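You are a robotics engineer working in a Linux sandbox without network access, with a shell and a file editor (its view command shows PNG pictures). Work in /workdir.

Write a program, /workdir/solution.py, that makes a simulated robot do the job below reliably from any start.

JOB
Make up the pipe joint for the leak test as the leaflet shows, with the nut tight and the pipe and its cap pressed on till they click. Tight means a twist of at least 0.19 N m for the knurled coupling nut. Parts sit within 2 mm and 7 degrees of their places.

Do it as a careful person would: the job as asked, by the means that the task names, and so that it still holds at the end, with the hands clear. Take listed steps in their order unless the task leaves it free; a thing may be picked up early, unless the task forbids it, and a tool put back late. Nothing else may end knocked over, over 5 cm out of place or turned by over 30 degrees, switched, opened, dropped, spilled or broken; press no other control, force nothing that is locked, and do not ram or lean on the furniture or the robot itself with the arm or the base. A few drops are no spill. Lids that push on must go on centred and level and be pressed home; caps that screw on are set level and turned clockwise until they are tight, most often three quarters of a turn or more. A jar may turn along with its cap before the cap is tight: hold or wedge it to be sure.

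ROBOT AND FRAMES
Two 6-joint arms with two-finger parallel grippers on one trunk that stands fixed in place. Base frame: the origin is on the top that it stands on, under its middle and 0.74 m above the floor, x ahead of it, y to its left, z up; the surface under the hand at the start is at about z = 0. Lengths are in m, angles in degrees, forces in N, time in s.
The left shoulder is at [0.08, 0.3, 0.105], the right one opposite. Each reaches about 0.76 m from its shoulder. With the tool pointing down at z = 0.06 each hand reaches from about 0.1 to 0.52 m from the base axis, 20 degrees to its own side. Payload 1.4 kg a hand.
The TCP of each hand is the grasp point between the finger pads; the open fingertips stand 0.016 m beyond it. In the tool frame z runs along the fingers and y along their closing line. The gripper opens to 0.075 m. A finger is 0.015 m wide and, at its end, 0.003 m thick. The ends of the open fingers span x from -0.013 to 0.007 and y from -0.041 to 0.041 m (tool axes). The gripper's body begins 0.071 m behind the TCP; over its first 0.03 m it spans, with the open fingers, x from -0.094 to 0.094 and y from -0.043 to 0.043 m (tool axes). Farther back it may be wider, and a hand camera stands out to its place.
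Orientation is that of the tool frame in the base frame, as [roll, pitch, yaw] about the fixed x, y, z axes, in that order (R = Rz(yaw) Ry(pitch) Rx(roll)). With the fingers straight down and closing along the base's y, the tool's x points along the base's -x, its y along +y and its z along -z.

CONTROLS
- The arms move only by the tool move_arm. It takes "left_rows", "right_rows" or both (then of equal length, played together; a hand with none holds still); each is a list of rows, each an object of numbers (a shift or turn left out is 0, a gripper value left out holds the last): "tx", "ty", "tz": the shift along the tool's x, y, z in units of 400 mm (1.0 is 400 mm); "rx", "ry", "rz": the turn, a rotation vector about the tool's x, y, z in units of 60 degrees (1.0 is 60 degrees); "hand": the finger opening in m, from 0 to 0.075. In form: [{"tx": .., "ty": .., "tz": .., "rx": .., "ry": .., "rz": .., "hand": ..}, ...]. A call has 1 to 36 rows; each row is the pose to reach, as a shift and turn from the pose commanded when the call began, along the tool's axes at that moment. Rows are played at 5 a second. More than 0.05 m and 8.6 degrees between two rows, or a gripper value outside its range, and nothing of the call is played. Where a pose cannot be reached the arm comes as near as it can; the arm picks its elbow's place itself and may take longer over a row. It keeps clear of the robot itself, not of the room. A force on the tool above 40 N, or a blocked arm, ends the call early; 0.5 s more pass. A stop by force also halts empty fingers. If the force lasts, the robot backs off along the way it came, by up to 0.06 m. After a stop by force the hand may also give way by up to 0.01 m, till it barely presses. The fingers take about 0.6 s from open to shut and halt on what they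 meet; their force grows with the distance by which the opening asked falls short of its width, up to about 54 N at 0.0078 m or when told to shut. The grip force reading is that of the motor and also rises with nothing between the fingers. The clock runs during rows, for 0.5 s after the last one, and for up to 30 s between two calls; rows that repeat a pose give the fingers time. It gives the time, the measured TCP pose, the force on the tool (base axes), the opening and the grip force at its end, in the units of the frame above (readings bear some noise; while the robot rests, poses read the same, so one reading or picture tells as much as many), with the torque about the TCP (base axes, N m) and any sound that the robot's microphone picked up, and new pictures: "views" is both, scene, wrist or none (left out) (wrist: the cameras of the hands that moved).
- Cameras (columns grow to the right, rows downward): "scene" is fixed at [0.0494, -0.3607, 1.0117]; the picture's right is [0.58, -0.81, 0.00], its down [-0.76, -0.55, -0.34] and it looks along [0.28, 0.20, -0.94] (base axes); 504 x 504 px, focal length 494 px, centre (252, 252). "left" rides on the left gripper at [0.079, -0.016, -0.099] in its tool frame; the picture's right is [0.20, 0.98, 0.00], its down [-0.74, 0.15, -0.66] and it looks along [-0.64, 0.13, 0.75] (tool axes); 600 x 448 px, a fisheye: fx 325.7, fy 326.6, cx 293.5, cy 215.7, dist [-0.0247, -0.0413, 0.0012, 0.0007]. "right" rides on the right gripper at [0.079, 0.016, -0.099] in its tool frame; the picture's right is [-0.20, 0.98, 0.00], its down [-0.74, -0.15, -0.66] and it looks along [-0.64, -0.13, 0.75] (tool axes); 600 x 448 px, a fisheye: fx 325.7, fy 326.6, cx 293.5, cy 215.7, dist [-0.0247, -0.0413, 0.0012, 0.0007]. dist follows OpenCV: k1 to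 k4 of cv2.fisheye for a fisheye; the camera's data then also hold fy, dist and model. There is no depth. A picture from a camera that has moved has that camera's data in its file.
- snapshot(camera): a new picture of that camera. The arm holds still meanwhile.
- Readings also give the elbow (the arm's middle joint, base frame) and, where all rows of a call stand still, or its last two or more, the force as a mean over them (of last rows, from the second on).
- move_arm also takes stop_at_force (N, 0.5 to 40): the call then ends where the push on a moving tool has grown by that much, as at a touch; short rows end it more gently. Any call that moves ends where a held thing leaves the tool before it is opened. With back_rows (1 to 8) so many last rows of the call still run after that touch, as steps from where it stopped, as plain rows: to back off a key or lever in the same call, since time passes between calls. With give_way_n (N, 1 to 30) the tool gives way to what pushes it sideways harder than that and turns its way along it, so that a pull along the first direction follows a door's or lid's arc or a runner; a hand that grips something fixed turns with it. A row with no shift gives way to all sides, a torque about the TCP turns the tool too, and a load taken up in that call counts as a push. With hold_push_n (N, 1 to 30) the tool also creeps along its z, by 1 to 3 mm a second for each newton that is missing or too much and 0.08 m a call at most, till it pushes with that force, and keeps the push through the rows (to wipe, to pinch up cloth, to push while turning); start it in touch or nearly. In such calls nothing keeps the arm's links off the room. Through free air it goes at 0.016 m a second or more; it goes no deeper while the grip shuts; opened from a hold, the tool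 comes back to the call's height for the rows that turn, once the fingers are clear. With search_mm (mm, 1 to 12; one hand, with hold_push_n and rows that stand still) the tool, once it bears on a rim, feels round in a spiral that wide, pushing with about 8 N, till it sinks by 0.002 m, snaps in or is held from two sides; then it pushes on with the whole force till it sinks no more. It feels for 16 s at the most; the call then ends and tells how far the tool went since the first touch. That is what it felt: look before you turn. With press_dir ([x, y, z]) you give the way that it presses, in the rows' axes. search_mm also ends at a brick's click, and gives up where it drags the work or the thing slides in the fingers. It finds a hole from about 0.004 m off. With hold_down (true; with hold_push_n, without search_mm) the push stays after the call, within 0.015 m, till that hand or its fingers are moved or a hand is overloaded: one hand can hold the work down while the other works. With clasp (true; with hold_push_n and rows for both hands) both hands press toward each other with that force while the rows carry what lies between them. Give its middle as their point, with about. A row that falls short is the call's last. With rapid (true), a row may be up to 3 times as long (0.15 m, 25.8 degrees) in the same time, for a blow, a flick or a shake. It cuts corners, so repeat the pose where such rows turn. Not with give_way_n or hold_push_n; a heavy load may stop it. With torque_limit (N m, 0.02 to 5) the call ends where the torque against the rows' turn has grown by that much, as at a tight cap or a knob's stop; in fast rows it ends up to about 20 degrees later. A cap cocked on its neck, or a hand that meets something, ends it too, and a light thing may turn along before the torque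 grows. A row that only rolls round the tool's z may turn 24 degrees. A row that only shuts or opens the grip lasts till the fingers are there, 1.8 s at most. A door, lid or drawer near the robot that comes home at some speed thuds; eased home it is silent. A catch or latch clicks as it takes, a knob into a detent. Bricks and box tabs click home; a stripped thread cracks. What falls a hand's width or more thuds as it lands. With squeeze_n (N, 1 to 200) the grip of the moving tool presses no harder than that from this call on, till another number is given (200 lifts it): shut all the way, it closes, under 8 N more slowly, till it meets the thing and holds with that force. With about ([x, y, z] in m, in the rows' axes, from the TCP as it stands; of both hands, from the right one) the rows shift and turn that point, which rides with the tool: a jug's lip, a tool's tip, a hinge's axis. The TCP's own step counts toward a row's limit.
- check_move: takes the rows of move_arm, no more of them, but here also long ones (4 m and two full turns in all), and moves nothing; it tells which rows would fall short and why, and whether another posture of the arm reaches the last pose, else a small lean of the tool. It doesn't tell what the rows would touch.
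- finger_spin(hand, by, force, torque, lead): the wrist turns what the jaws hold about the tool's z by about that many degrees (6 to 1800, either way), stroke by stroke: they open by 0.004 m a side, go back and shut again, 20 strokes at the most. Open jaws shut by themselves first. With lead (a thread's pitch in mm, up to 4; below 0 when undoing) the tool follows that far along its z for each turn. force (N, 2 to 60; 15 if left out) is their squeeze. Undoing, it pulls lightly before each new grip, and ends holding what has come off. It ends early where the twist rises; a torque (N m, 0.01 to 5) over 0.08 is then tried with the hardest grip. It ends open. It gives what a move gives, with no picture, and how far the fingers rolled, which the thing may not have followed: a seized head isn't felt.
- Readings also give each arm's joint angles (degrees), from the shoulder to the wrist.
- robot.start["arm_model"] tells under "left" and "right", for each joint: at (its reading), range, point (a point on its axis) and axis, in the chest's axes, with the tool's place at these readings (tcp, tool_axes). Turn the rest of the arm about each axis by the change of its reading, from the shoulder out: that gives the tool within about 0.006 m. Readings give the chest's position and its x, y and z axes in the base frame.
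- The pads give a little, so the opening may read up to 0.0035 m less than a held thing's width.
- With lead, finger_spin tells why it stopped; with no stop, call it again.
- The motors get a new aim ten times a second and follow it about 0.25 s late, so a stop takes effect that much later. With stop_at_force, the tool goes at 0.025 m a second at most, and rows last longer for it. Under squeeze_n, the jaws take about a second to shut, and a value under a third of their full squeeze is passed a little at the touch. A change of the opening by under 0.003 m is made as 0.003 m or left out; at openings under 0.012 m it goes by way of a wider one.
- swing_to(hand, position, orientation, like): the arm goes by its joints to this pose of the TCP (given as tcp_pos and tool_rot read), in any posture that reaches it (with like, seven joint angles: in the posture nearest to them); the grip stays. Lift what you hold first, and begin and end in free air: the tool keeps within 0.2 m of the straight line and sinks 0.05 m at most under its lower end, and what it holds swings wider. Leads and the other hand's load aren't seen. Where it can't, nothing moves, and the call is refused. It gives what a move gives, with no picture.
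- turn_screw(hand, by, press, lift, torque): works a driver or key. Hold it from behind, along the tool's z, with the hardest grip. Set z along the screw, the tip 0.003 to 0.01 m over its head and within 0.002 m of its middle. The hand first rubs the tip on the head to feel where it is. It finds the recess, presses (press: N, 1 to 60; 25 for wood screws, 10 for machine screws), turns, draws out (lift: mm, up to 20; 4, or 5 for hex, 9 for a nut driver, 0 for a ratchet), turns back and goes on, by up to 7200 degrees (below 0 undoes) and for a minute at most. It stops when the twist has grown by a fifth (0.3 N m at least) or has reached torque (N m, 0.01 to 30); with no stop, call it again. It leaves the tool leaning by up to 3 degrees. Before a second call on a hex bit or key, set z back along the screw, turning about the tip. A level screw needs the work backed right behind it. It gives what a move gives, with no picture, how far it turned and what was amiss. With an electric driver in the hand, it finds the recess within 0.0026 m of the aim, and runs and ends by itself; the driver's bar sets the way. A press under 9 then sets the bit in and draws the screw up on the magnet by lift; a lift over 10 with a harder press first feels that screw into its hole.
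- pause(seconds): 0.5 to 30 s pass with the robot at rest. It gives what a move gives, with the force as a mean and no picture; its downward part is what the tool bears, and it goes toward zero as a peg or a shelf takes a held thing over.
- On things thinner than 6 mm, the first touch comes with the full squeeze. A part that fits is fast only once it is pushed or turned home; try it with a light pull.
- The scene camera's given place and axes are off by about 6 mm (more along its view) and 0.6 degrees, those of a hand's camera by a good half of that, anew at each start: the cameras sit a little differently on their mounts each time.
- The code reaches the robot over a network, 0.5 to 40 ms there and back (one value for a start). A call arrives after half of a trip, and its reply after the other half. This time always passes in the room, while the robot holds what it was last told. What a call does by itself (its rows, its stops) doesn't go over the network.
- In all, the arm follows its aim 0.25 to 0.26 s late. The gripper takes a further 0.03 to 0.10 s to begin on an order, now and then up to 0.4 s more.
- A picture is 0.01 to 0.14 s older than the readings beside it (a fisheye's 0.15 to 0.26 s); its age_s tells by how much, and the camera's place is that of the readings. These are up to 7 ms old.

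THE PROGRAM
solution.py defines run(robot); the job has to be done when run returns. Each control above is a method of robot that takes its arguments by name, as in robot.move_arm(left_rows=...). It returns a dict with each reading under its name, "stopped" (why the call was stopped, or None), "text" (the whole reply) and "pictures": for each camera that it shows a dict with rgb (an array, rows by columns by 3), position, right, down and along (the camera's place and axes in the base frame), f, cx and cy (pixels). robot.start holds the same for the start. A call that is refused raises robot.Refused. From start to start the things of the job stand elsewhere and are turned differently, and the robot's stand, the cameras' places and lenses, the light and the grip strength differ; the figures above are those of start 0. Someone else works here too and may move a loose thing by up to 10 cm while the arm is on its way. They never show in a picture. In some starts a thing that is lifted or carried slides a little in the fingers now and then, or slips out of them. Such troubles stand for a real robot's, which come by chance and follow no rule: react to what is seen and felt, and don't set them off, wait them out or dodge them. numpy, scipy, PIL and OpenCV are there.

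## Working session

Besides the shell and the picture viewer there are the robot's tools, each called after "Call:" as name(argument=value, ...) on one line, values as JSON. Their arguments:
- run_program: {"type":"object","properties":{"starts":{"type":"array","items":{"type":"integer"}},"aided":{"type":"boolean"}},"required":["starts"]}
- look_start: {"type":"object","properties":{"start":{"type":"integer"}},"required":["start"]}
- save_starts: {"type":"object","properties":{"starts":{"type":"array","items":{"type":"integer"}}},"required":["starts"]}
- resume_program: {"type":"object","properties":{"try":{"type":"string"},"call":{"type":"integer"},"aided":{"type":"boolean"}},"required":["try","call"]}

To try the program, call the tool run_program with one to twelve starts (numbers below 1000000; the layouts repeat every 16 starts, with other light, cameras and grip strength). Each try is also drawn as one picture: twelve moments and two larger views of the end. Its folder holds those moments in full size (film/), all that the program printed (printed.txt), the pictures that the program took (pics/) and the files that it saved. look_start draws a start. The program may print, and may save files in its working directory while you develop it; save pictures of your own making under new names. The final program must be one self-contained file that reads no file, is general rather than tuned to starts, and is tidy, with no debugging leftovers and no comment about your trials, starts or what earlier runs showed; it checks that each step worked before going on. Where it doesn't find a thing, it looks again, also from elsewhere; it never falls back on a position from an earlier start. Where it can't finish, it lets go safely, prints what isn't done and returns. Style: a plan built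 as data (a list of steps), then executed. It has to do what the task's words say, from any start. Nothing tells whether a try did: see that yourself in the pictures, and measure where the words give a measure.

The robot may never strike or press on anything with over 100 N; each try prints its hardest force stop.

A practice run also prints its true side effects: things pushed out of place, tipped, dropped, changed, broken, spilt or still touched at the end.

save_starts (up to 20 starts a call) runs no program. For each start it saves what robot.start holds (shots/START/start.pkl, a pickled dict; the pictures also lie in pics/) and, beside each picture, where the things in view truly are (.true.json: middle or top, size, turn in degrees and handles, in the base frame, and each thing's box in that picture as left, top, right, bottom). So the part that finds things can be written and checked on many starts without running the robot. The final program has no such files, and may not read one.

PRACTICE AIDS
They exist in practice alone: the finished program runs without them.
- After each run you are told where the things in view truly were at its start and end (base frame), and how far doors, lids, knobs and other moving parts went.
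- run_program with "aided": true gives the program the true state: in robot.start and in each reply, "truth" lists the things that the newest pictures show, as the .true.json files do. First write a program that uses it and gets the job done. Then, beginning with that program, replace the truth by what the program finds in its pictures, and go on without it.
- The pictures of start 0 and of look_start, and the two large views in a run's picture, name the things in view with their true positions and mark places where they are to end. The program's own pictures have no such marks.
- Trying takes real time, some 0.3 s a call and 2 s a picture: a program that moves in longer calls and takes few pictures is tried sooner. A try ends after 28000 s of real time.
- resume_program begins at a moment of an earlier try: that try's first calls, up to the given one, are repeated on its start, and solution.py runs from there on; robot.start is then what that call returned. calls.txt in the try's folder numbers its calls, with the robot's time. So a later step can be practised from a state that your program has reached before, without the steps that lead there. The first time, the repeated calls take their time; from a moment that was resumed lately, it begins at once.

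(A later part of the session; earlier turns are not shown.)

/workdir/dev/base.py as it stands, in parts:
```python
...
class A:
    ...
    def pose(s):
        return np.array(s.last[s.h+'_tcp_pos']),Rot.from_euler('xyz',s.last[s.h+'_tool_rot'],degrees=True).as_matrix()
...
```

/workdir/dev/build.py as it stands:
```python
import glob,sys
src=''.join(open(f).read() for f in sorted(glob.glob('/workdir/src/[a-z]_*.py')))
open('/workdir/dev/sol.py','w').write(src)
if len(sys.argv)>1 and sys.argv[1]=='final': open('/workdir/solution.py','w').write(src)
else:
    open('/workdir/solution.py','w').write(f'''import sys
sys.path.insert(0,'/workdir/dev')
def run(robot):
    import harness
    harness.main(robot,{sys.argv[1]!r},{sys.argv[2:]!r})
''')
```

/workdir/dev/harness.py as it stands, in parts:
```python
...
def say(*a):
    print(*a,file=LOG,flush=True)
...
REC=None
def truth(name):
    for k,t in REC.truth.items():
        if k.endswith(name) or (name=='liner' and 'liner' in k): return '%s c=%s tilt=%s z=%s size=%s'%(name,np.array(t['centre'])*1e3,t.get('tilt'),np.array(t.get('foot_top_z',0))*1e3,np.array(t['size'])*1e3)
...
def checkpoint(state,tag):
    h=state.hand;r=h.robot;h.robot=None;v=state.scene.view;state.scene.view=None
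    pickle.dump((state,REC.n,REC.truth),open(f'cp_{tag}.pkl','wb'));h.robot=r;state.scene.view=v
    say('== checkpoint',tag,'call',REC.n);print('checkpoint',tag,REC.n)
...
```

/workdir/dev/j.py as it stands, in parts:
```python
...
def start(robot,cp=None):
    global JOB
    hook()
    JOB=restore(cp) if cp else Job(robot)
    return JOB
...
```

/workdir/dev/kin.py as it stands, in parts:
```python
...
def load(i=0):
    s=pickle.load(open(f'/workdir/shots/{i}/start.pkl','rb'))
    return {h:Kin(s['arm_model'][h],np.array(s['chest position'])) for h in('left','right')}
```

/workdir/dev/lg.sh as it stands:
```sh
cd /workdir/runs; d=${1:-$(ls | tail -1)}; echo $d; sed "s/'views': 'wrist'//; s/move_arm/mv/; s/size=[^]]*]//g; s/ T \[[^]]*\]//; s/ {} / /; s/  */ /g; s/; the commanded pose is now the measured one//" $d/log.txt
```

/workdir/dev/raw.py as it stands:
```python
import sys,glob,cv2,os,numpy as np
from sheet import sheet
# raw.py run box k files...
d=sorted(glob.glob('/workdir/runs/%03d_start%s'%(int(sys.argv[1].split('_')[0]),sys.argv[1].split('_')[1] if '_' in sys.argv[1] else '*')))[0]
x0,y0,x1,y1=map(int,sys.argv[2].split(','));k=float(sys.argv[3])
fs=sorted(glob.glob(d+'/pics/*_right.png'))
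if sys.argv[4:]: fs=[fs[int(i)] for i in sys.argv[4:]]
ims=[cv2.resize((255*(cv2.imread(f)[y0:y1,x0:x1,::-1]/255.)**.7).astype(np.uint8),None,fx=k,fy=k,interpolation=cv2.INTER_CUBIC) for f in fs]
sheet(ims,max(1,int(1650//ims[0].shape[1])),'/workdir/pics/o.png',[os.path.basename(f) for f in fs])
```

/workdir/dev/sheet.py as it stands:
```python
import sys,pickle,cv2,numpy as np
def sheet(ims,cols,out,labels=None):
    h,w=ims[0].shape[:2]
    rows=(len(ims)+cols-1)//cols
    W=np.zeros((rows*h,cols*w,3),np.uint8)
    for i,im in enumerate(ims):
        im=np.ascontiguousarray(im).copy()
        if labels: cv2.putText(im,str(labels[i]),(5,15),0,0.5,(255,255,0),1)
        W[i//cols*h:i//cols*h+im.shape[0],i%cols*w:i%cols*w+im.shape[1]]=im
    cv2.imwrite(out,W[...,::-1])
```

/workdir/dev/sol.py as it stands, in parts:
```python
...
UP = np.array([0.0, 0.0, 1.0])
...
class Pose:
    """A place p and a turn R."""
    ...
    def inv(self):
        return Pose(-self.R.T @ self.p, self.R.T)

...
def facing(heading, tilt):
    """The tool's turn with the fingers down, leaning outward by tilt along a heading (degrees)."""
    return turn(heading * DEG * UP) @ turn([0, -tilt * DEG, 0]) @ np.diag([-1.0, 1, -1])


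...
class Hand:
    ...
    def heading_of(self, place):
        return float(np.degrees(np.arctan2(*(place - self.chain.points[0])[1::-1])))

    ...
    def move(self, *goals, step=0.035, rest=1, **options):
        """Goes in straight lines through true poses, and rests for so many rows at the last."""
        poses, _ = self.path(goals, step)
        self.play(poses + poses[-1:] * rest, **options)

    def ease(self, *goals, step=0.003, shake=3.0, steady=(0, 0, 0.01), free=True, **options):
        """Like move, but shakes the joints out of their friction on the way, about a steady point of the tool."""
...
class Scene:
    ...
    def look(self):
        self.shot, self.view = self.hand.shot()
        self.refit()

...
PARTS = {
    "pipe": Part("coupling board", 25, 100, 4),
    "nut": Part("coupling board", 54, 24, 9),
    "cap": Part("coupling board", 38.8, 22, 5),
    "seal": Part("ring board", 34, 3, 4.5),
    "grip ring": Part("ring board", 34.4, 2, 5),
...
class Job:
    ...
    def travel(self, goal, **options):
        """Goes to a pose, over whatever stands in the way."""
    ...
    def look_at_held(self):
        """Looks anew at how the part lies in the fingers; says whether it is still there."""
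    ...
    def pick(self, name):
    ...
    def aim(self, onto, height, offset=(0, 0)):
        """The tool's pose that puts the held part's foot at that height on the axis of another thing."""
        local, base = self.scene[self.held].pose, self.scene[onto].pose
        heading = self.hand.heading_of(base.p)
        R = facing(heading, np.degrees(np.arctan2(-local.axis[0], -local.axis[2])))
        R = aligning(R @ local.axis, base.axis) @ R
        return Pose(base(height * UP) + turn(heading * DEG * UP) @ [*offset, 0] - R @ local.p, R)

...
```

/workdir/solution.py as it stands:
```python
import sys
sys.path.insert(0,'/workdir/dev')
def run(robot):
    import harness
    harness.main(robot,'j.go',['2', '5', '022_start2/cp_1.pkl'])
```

View /workdir/pics/o.png

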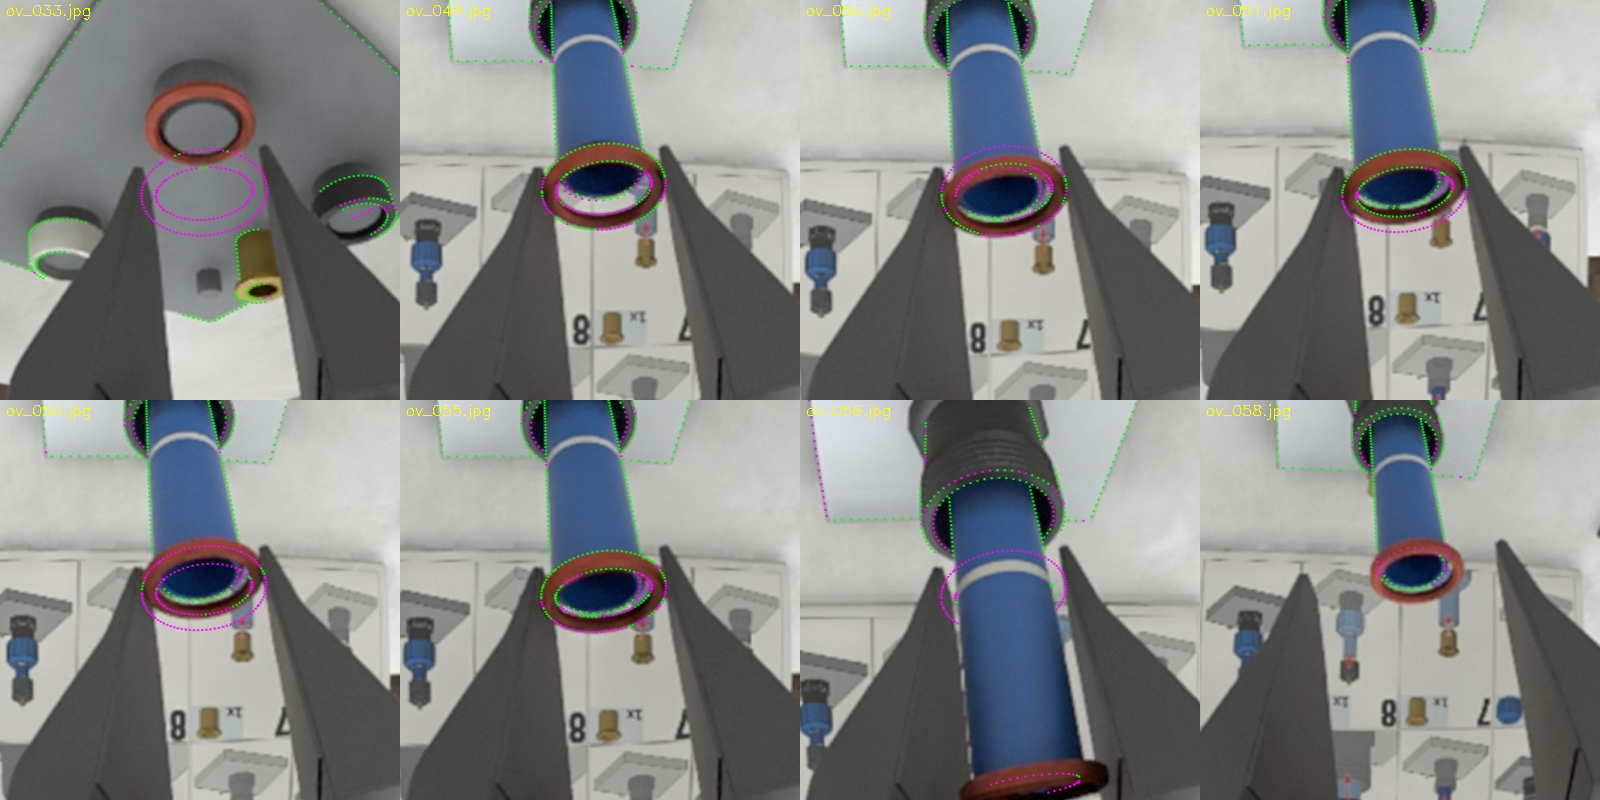

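```bash
cd /workdir/dev; sh lg.sh | sed 's/stand:[^ ]* //; s/liner:[^ ]* //; s/grip r:[^ ]* //; s/nut:[^ ]* //' | sed -n '101,200p' | cut -c1-170 | grep -v "mv 9\|mv 4" | head -70; cat > /tmp/q.py <<'E'
import pickle,sys
st,log=pickle.load(open('/workdir/runs/023_start2/log.pkl','rb'))
last=None
for n,name,kw,r in log:
    for t in r.get('truth',[]):
        if 'seal' in t['name'] and n>45 and t!=last: print(n,t);last=t
E
python /tmp/q.py
```

```text
#68 mv 10 t 195.7 [0.365, -0.2012, 0.1771] F [-1.9, -0.9, 1.8] o 0.0321 54.3 
 look pipe:0.82/85 thrust:0.46/103 HELD thrust ring loc [-0.96 -0.18 7.19] tilt 0.9 foot [ -0.36 0.3 128.27] T(366 -199 z168 t1 y-143)
 look pipe:0.86/88 thrust:0.48/107 HELD thrust ring loc [-1.02 -0.2 7.16] tilt 0.8 foot [ -0.1 0.64 127.6 ] T(366 -199 z168 t1 y-143)
#70 mv 16 t 202.4 [0.3648, -0.2019, 0.1719] F [-1.8, -0.8, 10.1] o 0.0321 53.9 
 look pipe:0.96/96 thrust:0.46/103 HELD thrust ring loc [-0.96 -0.17 6.93] tilt 1.2 foot [ -0.51 -0.08 123.17] T(366 -200 z163 t2 y-143)
 look pipe:0.92/93 thrust:0.43/97 HELD thrust ring loc [-0.93 -0.21 7. ] tilt 0.3 foot [ -0.56 -0.34 123.18] T(366 -200 z163 t1 y-143)
 look pipe:0.92/94 thrust:0.44/99 HELD thrust ring loc [-0.96 -0.23 7.05] tilt 0.3 foot [ -0.36 -0.33 123.02] T(366 -200 z163 t1 y-143)
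 look pipe:0.94/96 thrust:0.44/100 HELD thrust ring loc [-1. -0.24 7.09] tilt 0.3 foot [ -0.43 -0.35 123.14] T(366 -200 z163 t1 y-143)
 look pipe:0.89/91 thrust:0.42/94 HELD thrust ring loc [-1.03 -0.25 7.13] tilt 0.1 foot [ -0.35 -0.23 122.88] T(366 -200 z163 t1 y-143)
#75 mv 14 t 216.6 [0.3652, -0.202, 0.1712] F [-1.3, 0.1, 9.5] o 0.0321 54.0 
 look pipe:0.87/91 thrust:0.35/78 HELD thrust ring loc [-0.89 -0.19 7.09] tilt 1.3 foot [ -0.31 -0.14 122.5 ] T(366 -200 z162 t2 y-143)
 look pipe:0.84/87 thrust:0.40/90 HELD thrust ring loc [-0.8 -0.23 7.36] tilt 2.0 foot [ -0.52 -0.29 122.03] T(366 -200 z162 t1 y-143)
 look pipe:0.79/83 thrust:0.43/97 HELD thrust ring loc [-0.82 -0.2 7.41] tilt 0.8 foot [ -0.25 -0.22 121.86] T(366 -200 z162 t1 y-143)
 look pipe:0.80/85 thrust:0.42/94 HELD thrust ring loc [-0.84 -0.2 7.46] tilt 0.6 foot [ -0.38 -0.12 121.55] T(366 -200 z162 t1 y-143)
 look pipe:0.79/85 thrust:0.44/99 HELD thrust ring loc [-0.87 -0.2 7.49] tilt 0.7 foot [ -0.45 -0.18 121.62] T(366 -200 z162 t1 y-143)
#80 mv 14 t 231.1 [0.3652, -0.2022, 0.1702] F [-1.3, -0.1, 6.7] o 0.0321 54.3 
 look pipe:0.81/85 thrust:0.45/102 HELD thrust ring loc [-0.81 -0.2 7.36] tilt 1.5 foot [ -0.15 -0.27 121.17] T(366 -200 z162 t0 y-143)
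 look pipe:0.77/82 thrust:0.41/92 HELD thrust ring loc [-0.81 -0.15 7.41] tilt 0.4 foot [ 0.03 -0.01 121.02] T(366 -200 z161 t1 y-143)
 look pipe:0.79/84 thrust:0.42/95 HELD thrust ring loc [-0.84 -0.17 7.43] tilt 0.2 foot [ 0.08 -0.05 120.91] T(366 -200 z161 t1 y-143)
 look pipe:0.78/83 thrust:0.42/96 HELD thrust ring loc [-0.87 -0.18 7.46] tilt 0.3 foot [ -0.46 -0.07 120.96] T(366 -200 z161 t1 y-143)
 look pipe:0.79/84 thrust:0.43/97 HELD thrust ring loc [-0.89 -0.18 7.49] tilt 0.4 foot [ -0.36 -0.03 120.87] T(366 -200 z161 t2 y-143)
#85 mv 14 t 245.6 [0.3647, -0.2008, 0.1698] F [-1.5, 0.2, 3.4] o 0.0321 53.8 
 look pipe:0.80/84 thrust:0.43/97 HELD thrust ring loc [-0.8 -0.19 7.42] tilt 1.2 foot [ -0.29 0.08 120.47] T(366 -200 z161 t0 y-143)
 look pipe:0.76/81 thrust:0.43/96 HELD thrust ring loc [-0.82 -0.18 7.37] tilt 0.3 foot [ -0.14 -0.19 120.55] T(366 -200 z161 t2 y-143)
 look pipe:0.78/85 thrust:0.43/96 HELD thrust ring loc [-0.85 -0.18 7.4 ] tilt 0.2 foot [ -0.11 -0.23 120.9 ] T(366 -200 z161 t2 y-143)
 look pipe:0.79/85 thrust:0.44/98 HELD thrust ring loc [-0.87 -0.18 7.43] tilt 0.4 foot [ -0.17 -0.51 120.78] T(366 -200 z161 t2 y-143)
 look pipe:0.78/84 thrust:0.44/100 HELD thrust ring loc [-0.9 -0.18 7.45] tilt 0.2 foot [ -0.18 -0.17 120.82] T(366 -200 z160 t2 y-143)
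#90 mv 14 t 260.1 [0.3649, -0.2016, 0.1697] F [0.2, 0.6, 4.0] o 0.0321 53.5 
 look pipe:0.81/85 thrust:0.42/94 HELD thrust ring loc [-0.79 -0.21 7.43] tilt 1.3 foot [ -0.42 -0.05 120.37] T(366 -200 z161 t0 y-143)
 look pipe:0.79/84 thrust:0.43/96 HELD thrust ring loc [-0.82 -0.19 7.37] tilt 0.6 foot [ -0.03 -0.01 120.42] T(366 -200 z161 t1 y-143)
 look pipe:0.78/85 thrust:0.45/101 HELD thrust ring loc [-0.85 -0.18 7.38] tilt 0.5 foot [ 0.02 -0.25 120.47] T(366 -200 z160 t2 y-143)
 look pipe:0.76/82 thrust:0.44/99 HELD thrust ring loc [-0.87 -0.18 7.41] tilt 0.3 foot [ 0.13 -0.14 120.52] T(366 -200 z160 t2 y-143)
 look pipe:0.79/86 thrust:0.42/96 HELD thrust ring loc [-0.89 -0.19 7.44] tilt 0.4 foot [ -0.09 -0.07 120.55] T(366 -200 z161 t2 y-143)
#95 mv 14 t 274.7 [0.3652, -0.201, 0.17] F [-1.0, -0.6, 2.2] o 0.0321 54.2 
 look pipe:0.77/83 thrust:0.43/96 HELD thrust ring loc [-0.81 -0.19 7.38] tilt 1.0 foot [ -0.22 -0.09 120.45] T(366 -200 z161 t0 y-143)
 look pipe:0.75/81 thrust:0.43/97 HELD thrust ring loc [-0.82 -0.19 7.36] tilt 0.4 foot [ -0.28 -0.11 120.61] T(366 -200 z161 t1 y-143)
 look pipe:0.76/82 thrust:0.44/99 HELD thrust ring loc [-0.85 -0.2 7.39] tilt 0.6 foot [ -0.37 -0.11 120.78] T(366 -200 z161 t1 y-143)
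 look pipe:0.76/82 thrust:0.43/97 HELD thrust ring loc [-0.87 -0.19 7.42] tilt 0.5 foot [ -0.34 -0.15 120.9 ] T(366 -200 z161 t1 y-143)
 look pipe:0.80/87 thrust:0.44/99 HELD thrust ring loc [-0.89 -0.19 7.44] tilt 0.8 foot [ -0.37 -0.29 120.64] T(366 -200 z161 t1 y-143)
#100 mv 14 t 289.2 [0.3649, -0.2018, 0.1706] F [0.2, 0.3, -1.6] o 0.0321 53.4 
 look pipe:0.78/82 thrust:0.44/98 HELD thrust ring loc [-0.8 -0.22 7.34] tilt 1.5 foot [ -0.47 -0.44 120.92] T(366 -200 z161 t0 y-143)
 look pipe:0.77/84 thrust:0.42/96 HELD thrust ring loc [-0.8 -0.19 7.42] tilt 0.9 foot [ -0.06 -0.51 120.9 ] T(366 -200 z161 t1 y-143)
TROUBLE the thrust ring would not go on
46 {'name': 'rubber seal', 'centre': [0.368, -0.197, 0.176], 'size': [0.034, 0.034, 0.005], 'yaw': -150.0, 'tilt': 1, 'foot_top_z': [0.173, 0.179]}
47 {'name': 'rubber seal', 'centre': [0.369, -0.2, 0.164], 'size': [0.034, 0.034, 0.005], 'yaw': -151.0, 'tilt': 2, 'foot_top_z': [0.161, 0.168]}
48 {'name': 'rubber seal', 'centre': [0.368, -0.2, 0.165], 'size': [0.034, 0.034, 0.005], 'yaw': -151.0, 'tilt': 1, 'foot_top_z': [0.162, 0.168]}
49 {'name': 'rubber seal', 'centre': [0.368, -0.2, 0.165], 'size': [0.034, 0.034, 0.005], 'yaw': -151.0, 'tilt': 1, 'foot_top_z': [0.163, 0.168]}
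50 {'name': 'rubber seal', 'centre': [0.368, -0.199, 0.161], 'size': [0.034, 0.034, 0.005], 'yaw': -151.0, 'tilt': 3, 'foot_top_z': [0.158, 0.165]}
69 {'name': 'rubber seal', 'centre': [0.368, -0.199, 0.161], 'size': [0.034, 0.034, 0.005], 'yaw': -150.0, 'tilt': 3, 'foot_top_z': [0.157, 0.165]}
70 {'name': 'rubber seal', 'centre': [0.368, -0.2, 0.161], 'size': [0.034, 0.034, 0.005], 'yaw': -149.0, 'tilt': 1, 'foot_top_z': [0.158, 0.164]}
72 {'name': 'rubber seal', 'centre': [0.368, -0.2, 0.161], 'size': [0.034, 0.034, 0.005], 'yaw': -149.0, 'tilt': 1, 'foot_top_z': [0.158, 0.163]}
73 {'name': 'rubber seal', 'centre': [0.368, -0.2, 0.161], 'size': [0.034, 0.034, 0.005], 'yaw': -149.0, 'tilt': 1, 'foot_top_z': [0.158, 0.164]}
74 {'name': 'rubber seal', 'centre': [0.368, -0.2, 0.161], 'size': [0.034, 0.034, 0.005], 'yaw': -148.0, 'tilt': 0, 'foot_top_z': [0.158, 0.163]}
75 {'name': 'rubber seal', 'centre': [0.367, -0.2, 0.16], 'size': [0.034, 0.034, 0.005], 'yaw': -148.0, 'tilt': 2, 'foot_top_z': [0.157, 0.163]}
76 {'name': 'rubber seal', 'centre': [0.367, -0.2, 0.16], 'size': [0.034, 0.034, 0.005], 'yaw': -149.0, 'tilt': 1, 'foot_top_z': [0.157, 0.163]}
77 {'name': 'rubber seal', 'centre': [0.367, -0.2, 0.16], 'size': [0.034, 0.034, 0.005], 'yaw': -148.0, 'tilt': 1, 'foot_top_z': [0.157, 0.163]}
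78 {'name': 'rubber seal', 'centre': [0.367, -0.2, 0.16], 'size': [0.034, 0.034, 0.005], 'yaw': -149.0, 'tilt': 1, 'foot_top_z': [0.157, 0.162]}
79 {'name': 'rubber seal', 'centre': [0.367, -0.2, 0.16], 'size': [0.034, 0.034, 0.005], 'yaw': -148.0, 'tilt': 1, 'foot_top_z': [0.157, 0.162]}
80 {'name': 'rubber seal', 'centre': [0.367, -0.2, 0.159], 'size': [0.034, 0.034, 0.005], 'yaw': -148.0, 'tilt': 0, 'foot_top_z': [0.157, 0.162]}
81 {'name': 'rubber seal', 'centre': [0.367, -0.2, 0.159], 'size': [0.034, 0.034, 0.005], 'yaw': -148.0, 'tilt': 1, 'foot_top_z': [0.156, 0.162]}
83 {'name': 'rubber seal', 'centre': [0.367, -0.2, 0.159], 'size': [0.034, 0.034, 0.005], 'yaw': -149.0, 'tilt': 1, 'foot_top_z': [0.156, 0.162]}
84 {'name': 'rubber seal', 'centre': [0.367, -0.2, 0.159], 'size': [0.034, 0.034, 0.005], 'yaw': -148.0, 'tilt': 2, 'foot_top_z': [0.156, 0.162]}
85 {'name': 'rubber seal', 'centre': [0.367, -0.2, 0.159], 'size': [0.034, 0.034, 0.005], 'yaw': -148.0, 'tilt': 0, 'foot_top_z': [0.156, 0.161]}
86 {'name': 'rubber seal', 'centre': [0.367, -0.2, 0.159], 'size': [0.034, 0.034, 0.005], 'yaw': -148.0, 'tilt': 2, 'foot_top_z': [0.156, 0.162]}
87 {'name': 'rubber seal', 'centre': [0.367, -0.2, 0.159], 'size': [0.034, 0.034, 0.005], 'yaw': -148.0, 'tilt': 2, 'foot_top_z': [0.155, 0.162]}
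90 {'name': 'rubber seal', 'centre': [0.367, -0.2, 0.158], 'size': [0.034, 0.034, 0.005], 'yaw': -148.0, 'tilt': 0, 'foot_top_z': [0.156, 0.161]}
91 {'name': 'rubber seal', 'centre': [0.367, -0.2, 0.158], 'size': [0.034, 0.034, 0.005], 'yaw': -148.0, 'tilt': 1, 'foot_top_z': [0.156, 0.161]}
92 {'name': 'rubber seal', 'centre': [0.367, -0.2, 0.159], 'size': [0.034, 0.034, 0.005], 'yaw': -148.0, 'tilt': 2, 'foot_top_z': [0.155, 0.162]}
94 {'name': 'rubber seal', 'centre': [0.367, -0.2, 0.159], 'size': [0.034, 0.034, 0.005], 'yaw': -148.0, 'tilt': 2, 'foot_top_z': [0.156, 0.162]}
95 {'name': 'rubber seal', 'centre': [0.367, -0.2, 0.159], 'size': [0.034, 0.034, 0.005], 'yaw': -148.0, 'tilt': 0, 'foot_top_z': [0.156, 0.161]}
96 {'name': 'rubber seal', 'centre': [0.367, -0.2, 0.159], 'size': [0.034, 0.034, 0.005], 'yaw': -148.0, 'tilt': 1, 'foot_top_z': [0.156, 0.162]}
100 {'name': 'rubber seal', 'centre': [0.367, -0.2, 0.159], 'size': [0.034, 0.034, 0.005], 'yaw': -148.0, 'tilt': 0, 'foot_top_z': [0.156, 0.162]}
101 {'name': 'rubber seal', 'centre': [0.367, -0.2, 0.159], 'size': [0.034, 0.034, 0.005], 'yaw': -148.0, 'tilt': 1, 'foot_top_z': [0.156, 0.162]}
```

View /workdir/runs/023_start2/film.png

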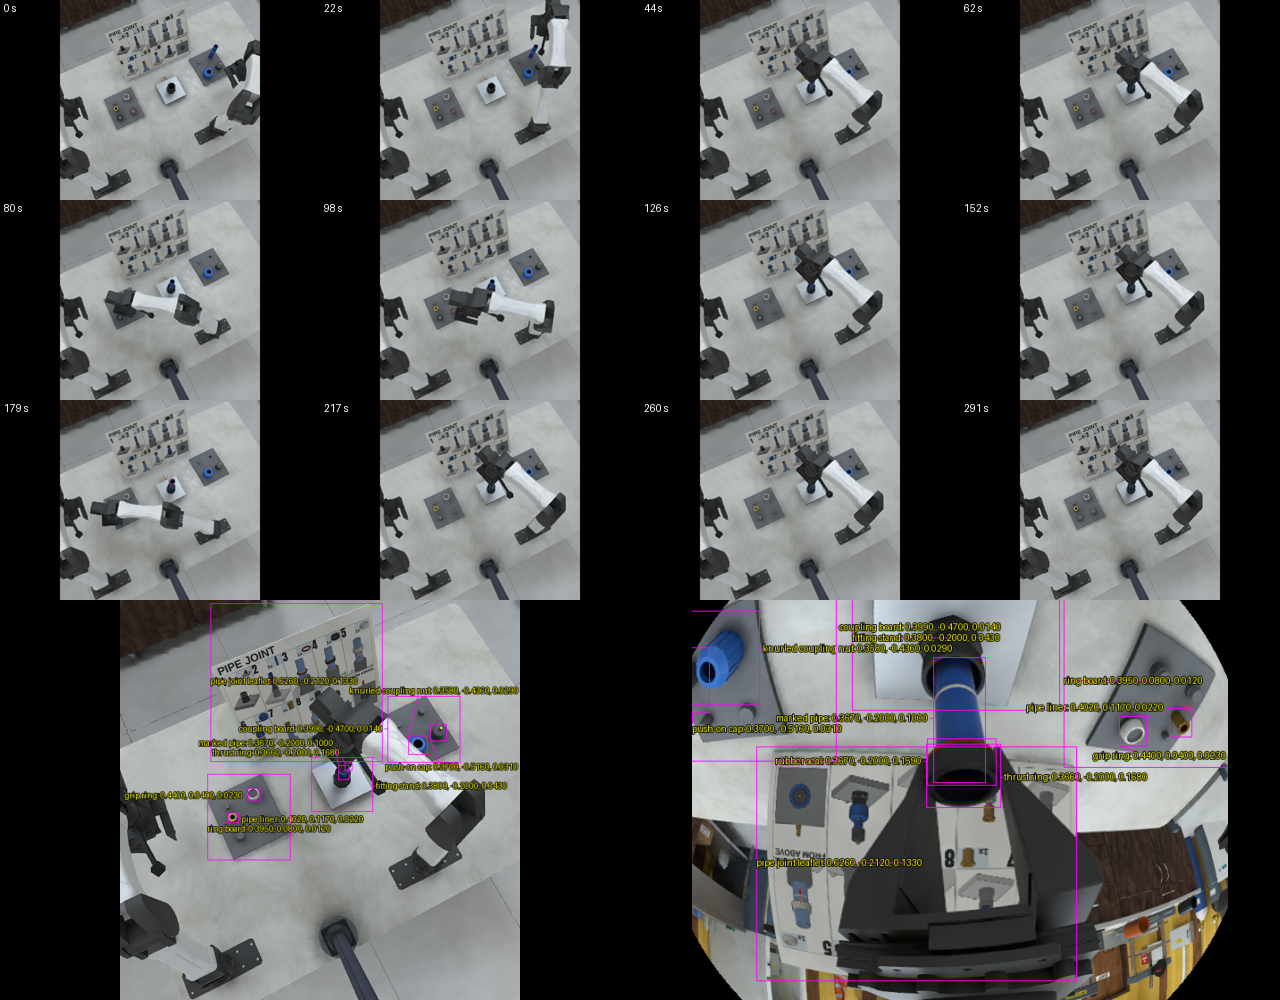

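```bash
cd /workdir/dev; sh lg.sh | grep '^#' | sed -n '41,76p' | cut -c1-150; python raw.py 23 230,130,380,270 2.7 -1 -4 -8 -12 -22 -26 -28 -32
```

```text
#67 mv 12 t 192.9 [0.365, -0.2007, 0.1775] F [-0.4, -0.2, 2.2] o 0.0321 54.0 
#68 mv 10 t 195.7 [0.365, -0.2012, 0.1771] F [-1.9, -0.9, 1.8] o 0.0321 54.3 
#69 mv 9 t 198.3 [0.3651, -0.2007, 0.1765] F [-1.5, -0.8, 3.5] o 0.0321 53.8 
#70 mv 16 t 202.4 [0.3648, -0.2019, 0.1719] F [-1.8, -0.8, 10.1] o 0.0321 53.9 
#71 mv 4 t 204.5 [0.3649, -0.2018, 0.1722] F [-1.9, -0.4, 0.9] o 0.0321 53.8 
#72 mv 9 t 207.7 [0.3651, -0.2019, 0.1721] F [0.3, 0.3, 5.3] o 0.0321 54.4 
#73 mv 9 t 210.3 [0.365, -0.2018, 0.1721] F [-1.0, 0.8, 3.3] o 0.0321 53.7 
#74 mv 9 t 213.0 [0.3652, -0.2021, 0.172] F [-1.4, 0.1, 4.5] o 0.0321 53.6 
#75 mv 14 t 216.6 [0.3652, -0.202, 0.1712] F [-1.3, 0.1, 9.5] o 0.0321 54.0 
#76 mv 4 t 218.8 [0.3647, -0.2014, 0.1714] F [-3.2, -1.9, 2.2] o 0.0321 54.5 
#77 mv 9 t 222.0 [0.3651, -0.2015, 0.1714] F [-1.5, -0.5, 2.9] o 0.0321 53.7 
#78 mv 9 t 224.7 [0.365, -0.2014, 0.1713] F [-0.3, -0.7, 4.0] o 0.0321 53.6 
#79 mv 9 t 227.4 [0.365, -0.2016, 0.1713] F [-0.5, -0.2, 1.0] o 0.0321 53.8 
#80 mv 14 t 231.1 [0.3652, -0.2022, 0.1702] F [-1.3, -0.1, 6.7] o 0.0321 54.3 
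#81 mv 4 t 233.3 [0.3656, -0.2017, 0.1708] F [-2.3, -0.3, -0.2] o 0.0321 54.3 
#82 mv 9 t 236.6 [0.3655, -0.2014, 0.1707] F [-0.4, -1.0, 2.5] o 0.0321 53.6 
#83 mv 9 t 239.2 [0.3649, -0.2011, 0.1708] F [-1.6, -0.7, -0.4] o 0.0321 54.0 
#84 mv 9 t 241.9 [0.365, -0.2015, 0.1708] F [-0.5, 0.9, 0.4] o 0.0321 54.0 
#85 mv 14 t 245.6 [0.3647, -0.2008, 0.1698] F [-1.5, 0.2, 3.4] o 0.0321 53.8 
#86 mv 4 t 247.8 [0.3653, -0.2016, 0.1705] F [-2.7, -0.4, -1.9] o 0.0321 54.1 
#87 mv 9 t 251.0 [0.3654, -0.2018, 0.1705] F [-0.4, 0.6, -0.6] o 0.0321 53.9 
#88 mv 9 t 253.7 [0.3654, -0.2019, 0.1706] F [1.1, 0.0, 1.9] o 0.0321 53.3 
#89 mv 9 t 256.4 [0.3652, -0.2013, 0.1706] F [1.3, 0.2, 0.9] o 0.0321 53.9 
#90 mv 14 t 260.1 [0.3649, -0.2016, 0.1697] F [0.2, 0.6, 4.0] o 0.0321 53.5 
#91 mv 4 t 262.2 [0.3652, -0.2014, 0.1702] F [-2.1, -0.6, -4.4] o 0.0321 53.7 
#92 mv 9 t 265.5 [0.3656, -0.2013, 0.1704] F [-0.6, -0.1, -1.9] o 0.0321 54.1 
#93 mv 9 t 268.3 [0.3654, -0.2009, 0.1704] F [-2.1, -0.7, -2.7] o 0.0321 53.8 
#94 mv 9 t 271.1 [0.3653, -0.2007, 0.1706] F [-2.6, -1.0, -3.6] o 0.0321 54.1 
#95 mv 14 t 274.7 [0.3652, -0.201, 0.17] F [-1.0, -0.6, 2.2] o 0.0321 54.2 
#96 mv 4 t 276.8 [0.3652, -0.2013, 0.1707] F [-2.3, -1.0, -5.4] o 0.0321 53.8 
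#97 mv 9 t 280.1 [0.365, -0.2012, 0.1709] F [1.2, 1.6, -2.1] o 0.0321 53.7 
#98 mv 9 t 282.7 [0.3648, -0.2009, 0.171] F [0.3, -0.4, -1.6] o 0.0321 53.6 
#99 mv 9 t 285.5 [0.365, -0.2018, 0.1711] F [0.4, 0.6, -4.3] o 0.0321 53.8 
#100 mv 14 t 289.2 [0.3649, -0.2018, 0.1706] F [0.2, 0.3, -1.6] o 0.0321 53.4 
#101 mv 4 t 291.5 [0.3652, -0.2016, 0.1712] F [-1.2, -0.1, -6.8] o 0.0321 53.5 
```

View /workdir/pics/o.png

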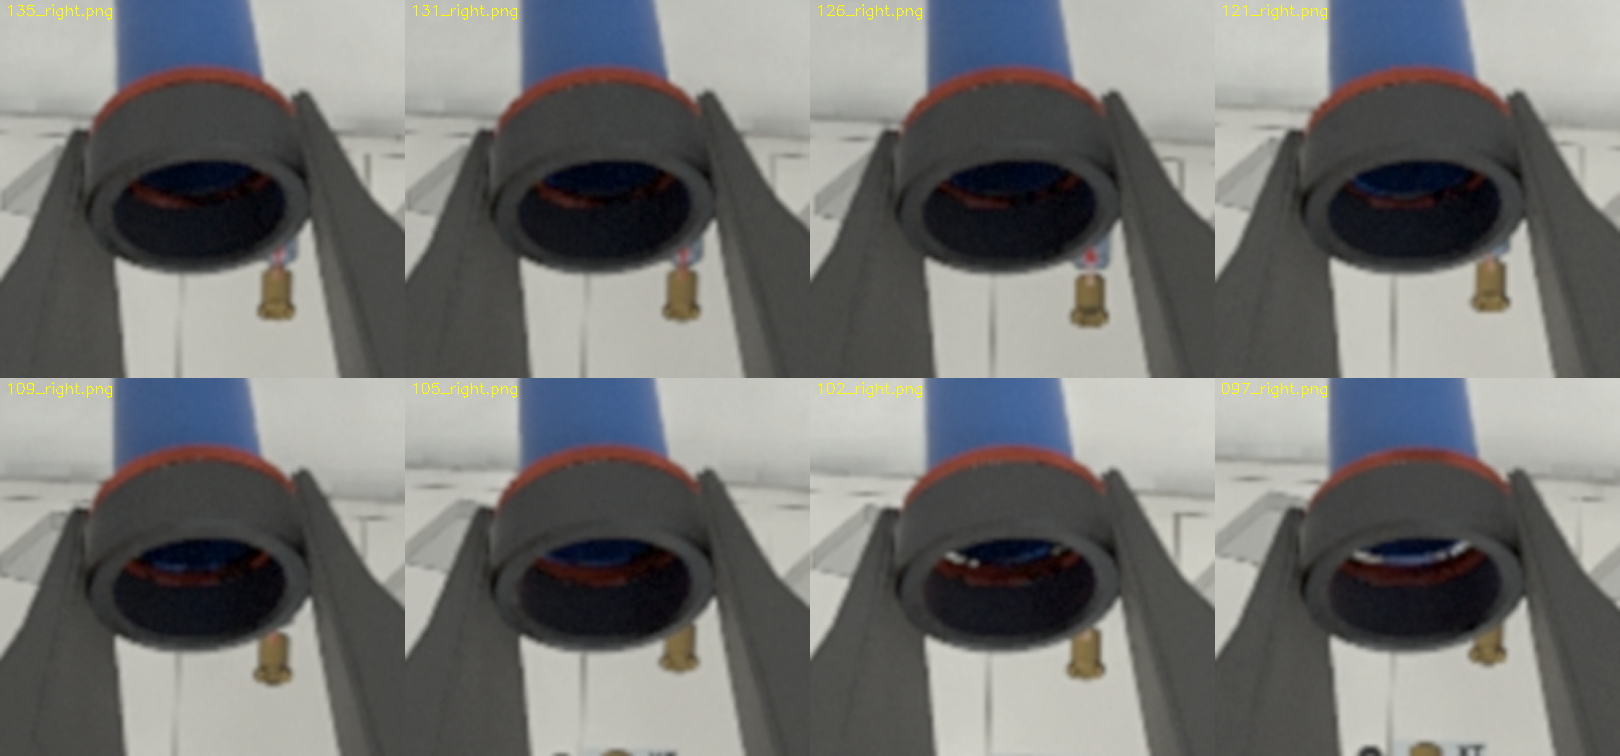

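```bash
cd /workdir/dev; cat > x4.py <<'E'
from harness import *
import harness as H, j
def ts():
    t=H.REC.truth['rubber seal'];say('      SEAL',t['centre'],t['tilt'],t['foot_top_z'],t['size'])
def tips(job,z,tilt=12,dx=0):
    hand,sc=job.hand,job.scene
    base=sc['pipe'].pose
    R=facing(hand.heading_of(base.p),tilt)
    return Pose(base((z-0.04)*UP)-R@np.array([dx,0,0.018]),R)
def push(robot,cp):
    job=j.start(robot,cp);hand,sc=job.hand,job.scene
    hand.move(tips(job,0.172),opening=0.0275,views='wrist');sc.look()
    for z in (0.168,0.166):
        hand.ease(tips(job,z),steady=(0,0,0.018),views='wrist');sc.look();ts();say('tip',(sc['pipe'].pose.inv()@hand.tool)([0,0,0.018])*1e3)
    for z in (0.161,0.157,0.152,0.146,0.135,0.12,0.1):
        hand.ease(tips(job,z),steady=(0,0,0.018),step=0.002,shake=2,free=False,views='wrist');sc.look();ts();say('tip',(sc['pipe'].pose.inv()@hand.tool)([0,0,0.018])*1e3)
        if hand.force[2]>20: break
E
python build.py x4.push 023_start2/cp_2.pkl
```

```text
(no output)
```

Call:
resume_program(try="023_start2", call=58, aided=true)

```text
start 2: the program ran to its end; ended at 195 s after 10 calls; force stops 0; side effects: cf pipe is still touched; cf seal is still touched; picture: runs/024_start2/film.png
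truly, at the start (base frame, m): fitting stand middle [0.38, -0.2, 0.043], turned -90.0 degrees; rubber seal middle [0.35, 0.04, 0.023], turned -90.0 degrees; thrust ring middle [0.35, 0.12, 0.022], turned -90.0 degrees; grip ring middle [0.44, 0.04, 0.023], turned -90.0 degrees; pipe liner middle [0.402, 0.117, 0.022], turned -114.0 degrees; marked pipe middle [0.449, -0.509, 0.068], turned -89.0 degrees; knurled coupling nut middle [0.358, -0.436, 0.029], turned -89.0 degrees; push-on cap middle [0.37, -0.517, 0.031], turned 31.0 degrees; coupling board middle [0.399, -0.47, 0.014], turned -89.0 degrees; ring board middle [0.395, 0.08, 0.012], turned -90.0 degrees
truly, at the end (base frame, m): fitting stand middle [0.38, -0.2, 0.043], turned -90.0 degrees; rubber seal middle [0.365, -0.195, 0.156], turned -156.0 degrees; thrust ring middle [0.35, 0.12, 0.022], turned -90.0 degrees; grip ring middle [0.44, 0.04, 0.023], turned -90.0 degrees; pipe liner middle [0.402, 0.117, 0.022], turned -114.0 degrees; marked pipe middle [0.367, -0.2, 0.1], turned -43.0 degrees; knurled coupling nut middle [0.358, -0.436, 0.029], turned -89.0 degrees; push-on cap middle [0.37, -0.516, 0.031], turned 31.0 degrees; ring board middle [0.395, 0.08, 0.012], turned -90.0 degrees; pipe joint leaflet middle [0.626, -0.212, 0.133], turned -91.0 degrees; coupling board middle [0.399, -0.47, 0.014], turned -89.0 degrees
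```

```bash
cd /workdir/dev; sh lg.sh | grep -v look | cut -c1-150; python raw.py 24 200,60,400,290 2 
```

```text
024_start2
#59 mv 2 hand 0.0275 t 164.3 [0.3644, -0.2027, 0.1883] F [-2.4, -1.3, -1.5] o 0.0281 0.1 
#60 mv 10 t 167.2 [0.3656, -0.2016, 0.1834] F [-0.8, 0.3, -1.4] o 0.0281 0.0 
 SEAL [0.368, -0.199, 0.161] 3 [0.158, 0.165] [0.034, 0.034, 0.005]
tip [ 0.52 0.43 129.09]
#61 mv 9 t 169.9 [0.3654, -0.2028, 0.1807] F [-1.3, 0.4, -1.2] o 0.0281 0.1 
 SEAL [0.368, -0.199, 0.161] 3 [0.158, 0.165] [0.034, 0.034, 0.005]
tip [ 0.17 -0.54 126.25]
#62 mv 11 t 173.0 [0.3663, -0.2024, 0.1796] F [-1.2, -0.4, 2.1] o 0.0281 0.1 
 SEAL [0.368, -0.199, 0.161] 3 [0.158, 0.165] [0.034, 0.034, 0.005]
tip [ 1.36 -0.54 125.32]
#63 mv 11 t 176.1 [0.3661, -0.2022, 0.1791] F [-1.6, -0.9, 2.5] o 0.0281 0.0 
 SEAL [0.368, -0.199, 0.161] 3 [0.157, 0.165] [0.034, 0.034, 0.005]
tip [ 1.35 -0.32 125.14]
#64 mv 11 t 179.2 [0.3658, -0.2019, 0.1787] F [-1.5, 0.3, 5.3] o 0.0281 0.3 
 SEAL [0.368, -0.199, 0.161] 3 [0.157, 0.165] [0.034, 0.034, 0.005]
tip [ 1.25 -0.58 125.07]
#65 mv 12 t 182.5 [0.3652, -0.2016, 0.1769] F [-1.9, -1.4, 6.5] o 0.0282 1.8 
 SEAL [0.368, -0.198, 0.161] 9 [0.156, 0.167] [0.034, 0.034, 0.005]
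tip [ 0.83 -0.25 123.41]
#66 mv 14 t 186.1 [0.3641, -0.2012, 0.1652] F [-1.8, -1.3, 8.2] o 0.0281 0.0 
 SEAL [0.365, -0.197, 0.158] 44 [0.143, 0.173] [0.034, 0.034, 0.005]
tip [ -0.45 0.24 111.64]
#67 mv 16 t 190.1 [0.366, -0.2001, 0.1489] F [-1.7, 0.8, 7.0] o 0.0291 6.2 
 SEAL [0.365, -0.196, 0.156] 50 [0.141, 0.172] [0.034, 0.034, 0.005]
tip [ 1.22 2.67 95.5 ]
#68 mv 19 t 194.7 [0.3676, -0.1995, 0.1173] F [-1.0, -0.1, 0.7] o 0.0281 1.2 
 SEAL [0.365, -0.195, 0.156] 52 [0.14, 0.172] [0.034, 0.034, 0.005]
tip [ 2.69 2.39 63.23]
```

View /workdir/pics/o.png

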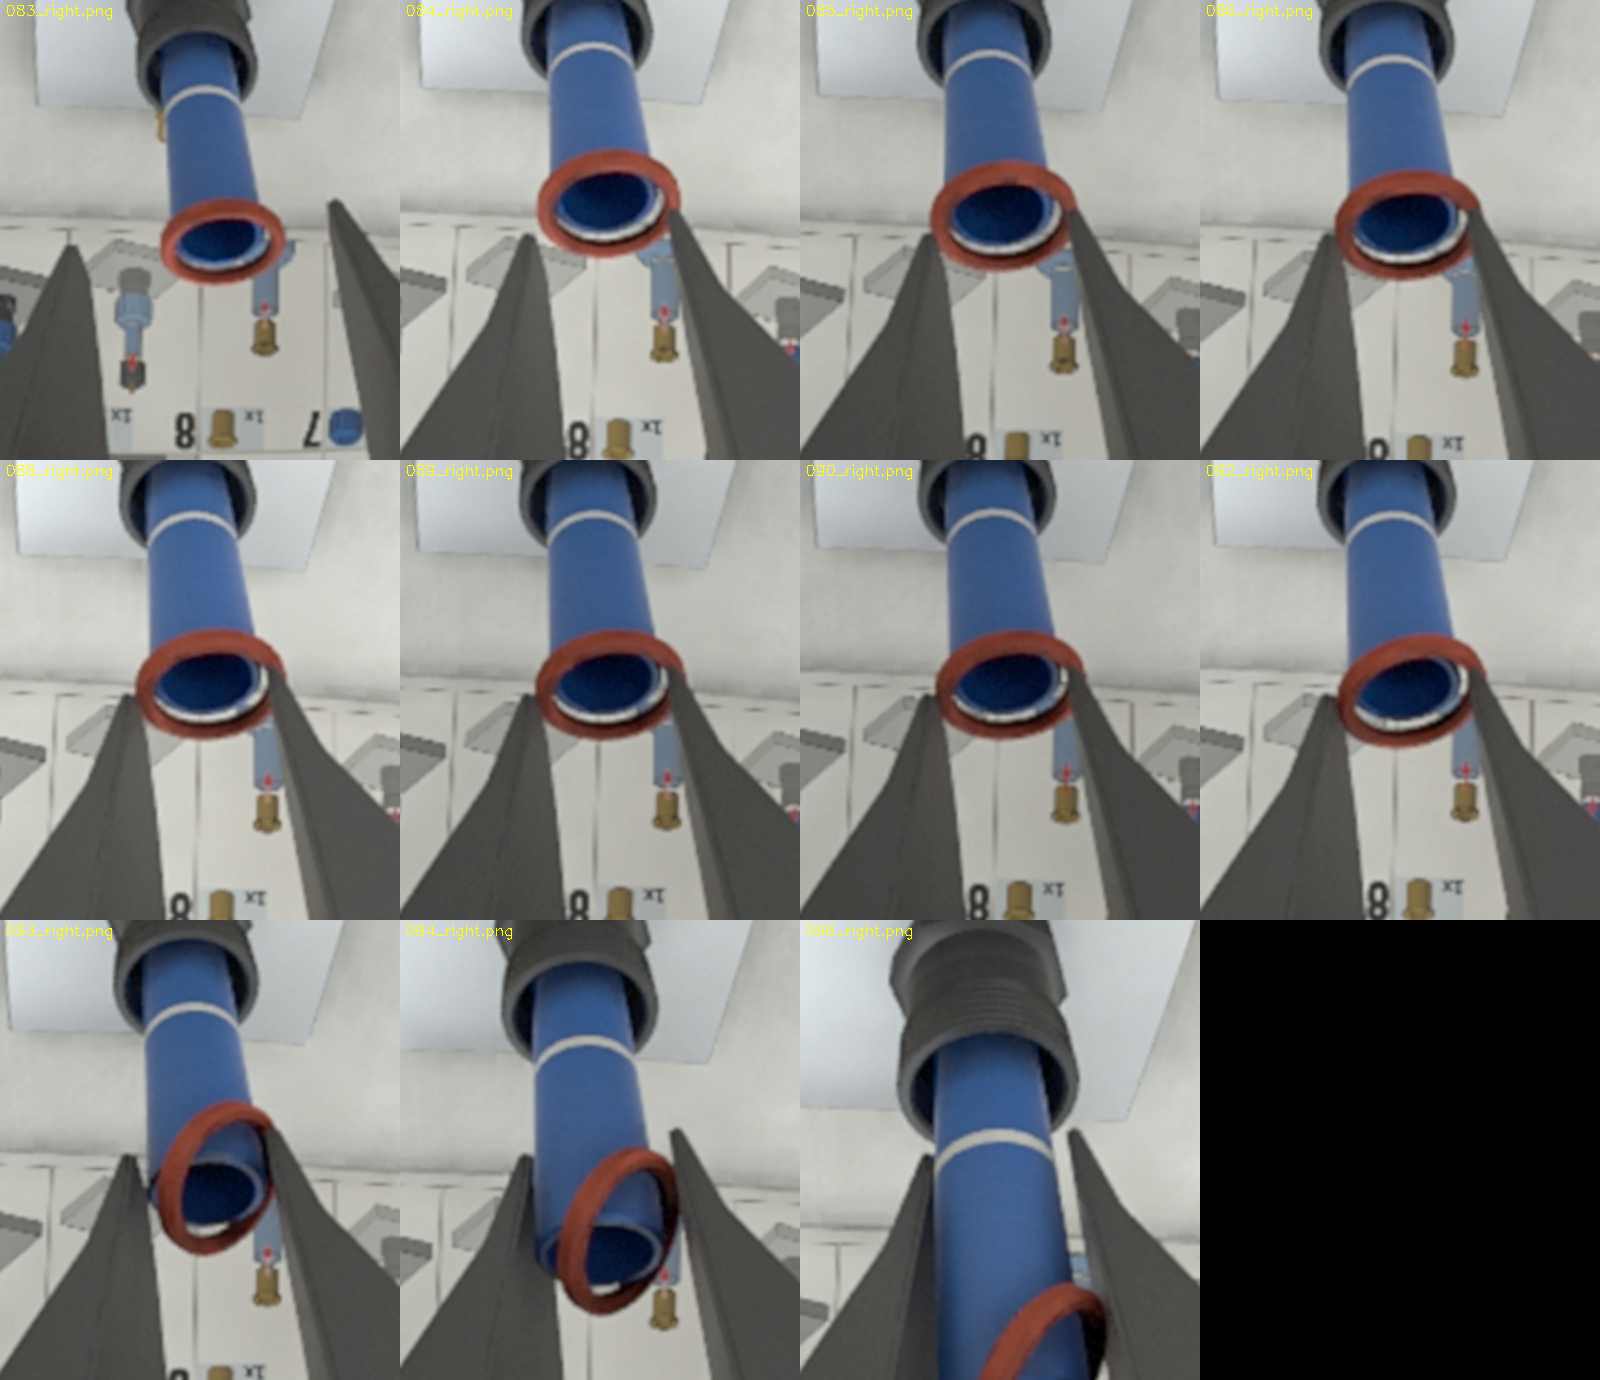

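```bash
cd /workdir/dev; cat >> x4.py <<'E'
def ring(robot,cp):
    job=j.start(robot,cp);hand,sc=job.hand,job.scene
    PARTS['thrust ring'].depth=0.014
    job.pick('thrust ring')
    job.travel(job.aim('pipe',0.138));job.look_at_held()
    for k in range(2):
        hand.ease(job.aim('pipe',0.128),steady=sc[job.held].pose.p,views='wrist');job.look_at_held();ts()
    checkpoint(job,'r')
    for z in (0.122,0.119,0.116,0.112,0.108,0.1,0.09,0.07):
        hand.ease(job.aim('pipe',z),steady=sc[job.held].pose.p,step=0.002,shake=2.5,free=False,views='wrist');job.look_at_held();ts()
        if hand.force[2]>18: break
E
python build.py x4.ring 023_start2/cp_2.pkl
```

```text
(no output)
```

Call:
resume_program(try="023_start2", call=58, aided=true)

```text
start 2: the program ran to its end; ended at 221 s after 16 calls; force stops 0; side effects: cf thrust is still touched; cf seal does not stay where it was left; cf thrust does not stay where it was left; picture: runs/025_start2/film.png
truly, at the start (base frame, m): fitting stand middle [0.38, -0.2, 0.043], turned -90.0 degrees; rubber seal middle [0.35, 0.04, 0.023], turned -90.0 degrees; thrust ring middle [0.35, 0.12, 0.022], turned -90.0 degrees; grip ring middle [0.44, 0.04, 0.023], turned -90.0 degrees; pipe liner middle [0.402, 0.117, 0.022], turned -114.0 degrees; marked pipe middle [0.449, -0.509, 0.068], turned -89.0 degrees; knurled coupling nut middle [0.358, -0.436, 0.029], turned -89.0 degrees; push-on cap middle [0.37, -0.517, 0.031], turned 31.0 degrees; coupling board middle [0.399, -0.47, 0.014], turned -89.0 degrees; ring board middle [0.395, 0.08, 0.012], turned -90.0 degrees
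truly, at the end (base frame, m): fitting stand middle [0.38, -0.2, 0.043], turned -90.0 degrees; rubber seal middle [0.367, -0.2, 0.155], turned -152.0 degrees; thrust ring middle [0.366, -0.2, 0.163], turned -149.0 degrees; grip ring middle [0.44, 0.04, 0.023], turned -90.0 degrees; pipe liner middle [0.402, 0.117, 0.022], turned -114.0 degrees; marked pipe middle [0.367, -0.2, 0.1], turned -42.0 degrees; knurled coupling nut middle [0.358, -0.436, 0.029], turned -89.0 degrees; push-on cap middle [0.37, -0.516, 0.031], turned 31.0 degrees; ring board middle [0.395, 0.08, 0.012], turned -90.0 degrees; pipe joint leaflet middle [0.626, -0.212, 0.133], turned -91.0 degrees; coupling board middle [0.399, -0.47, 0.014], turned -89.0 degrees
checkpoint r 66
```

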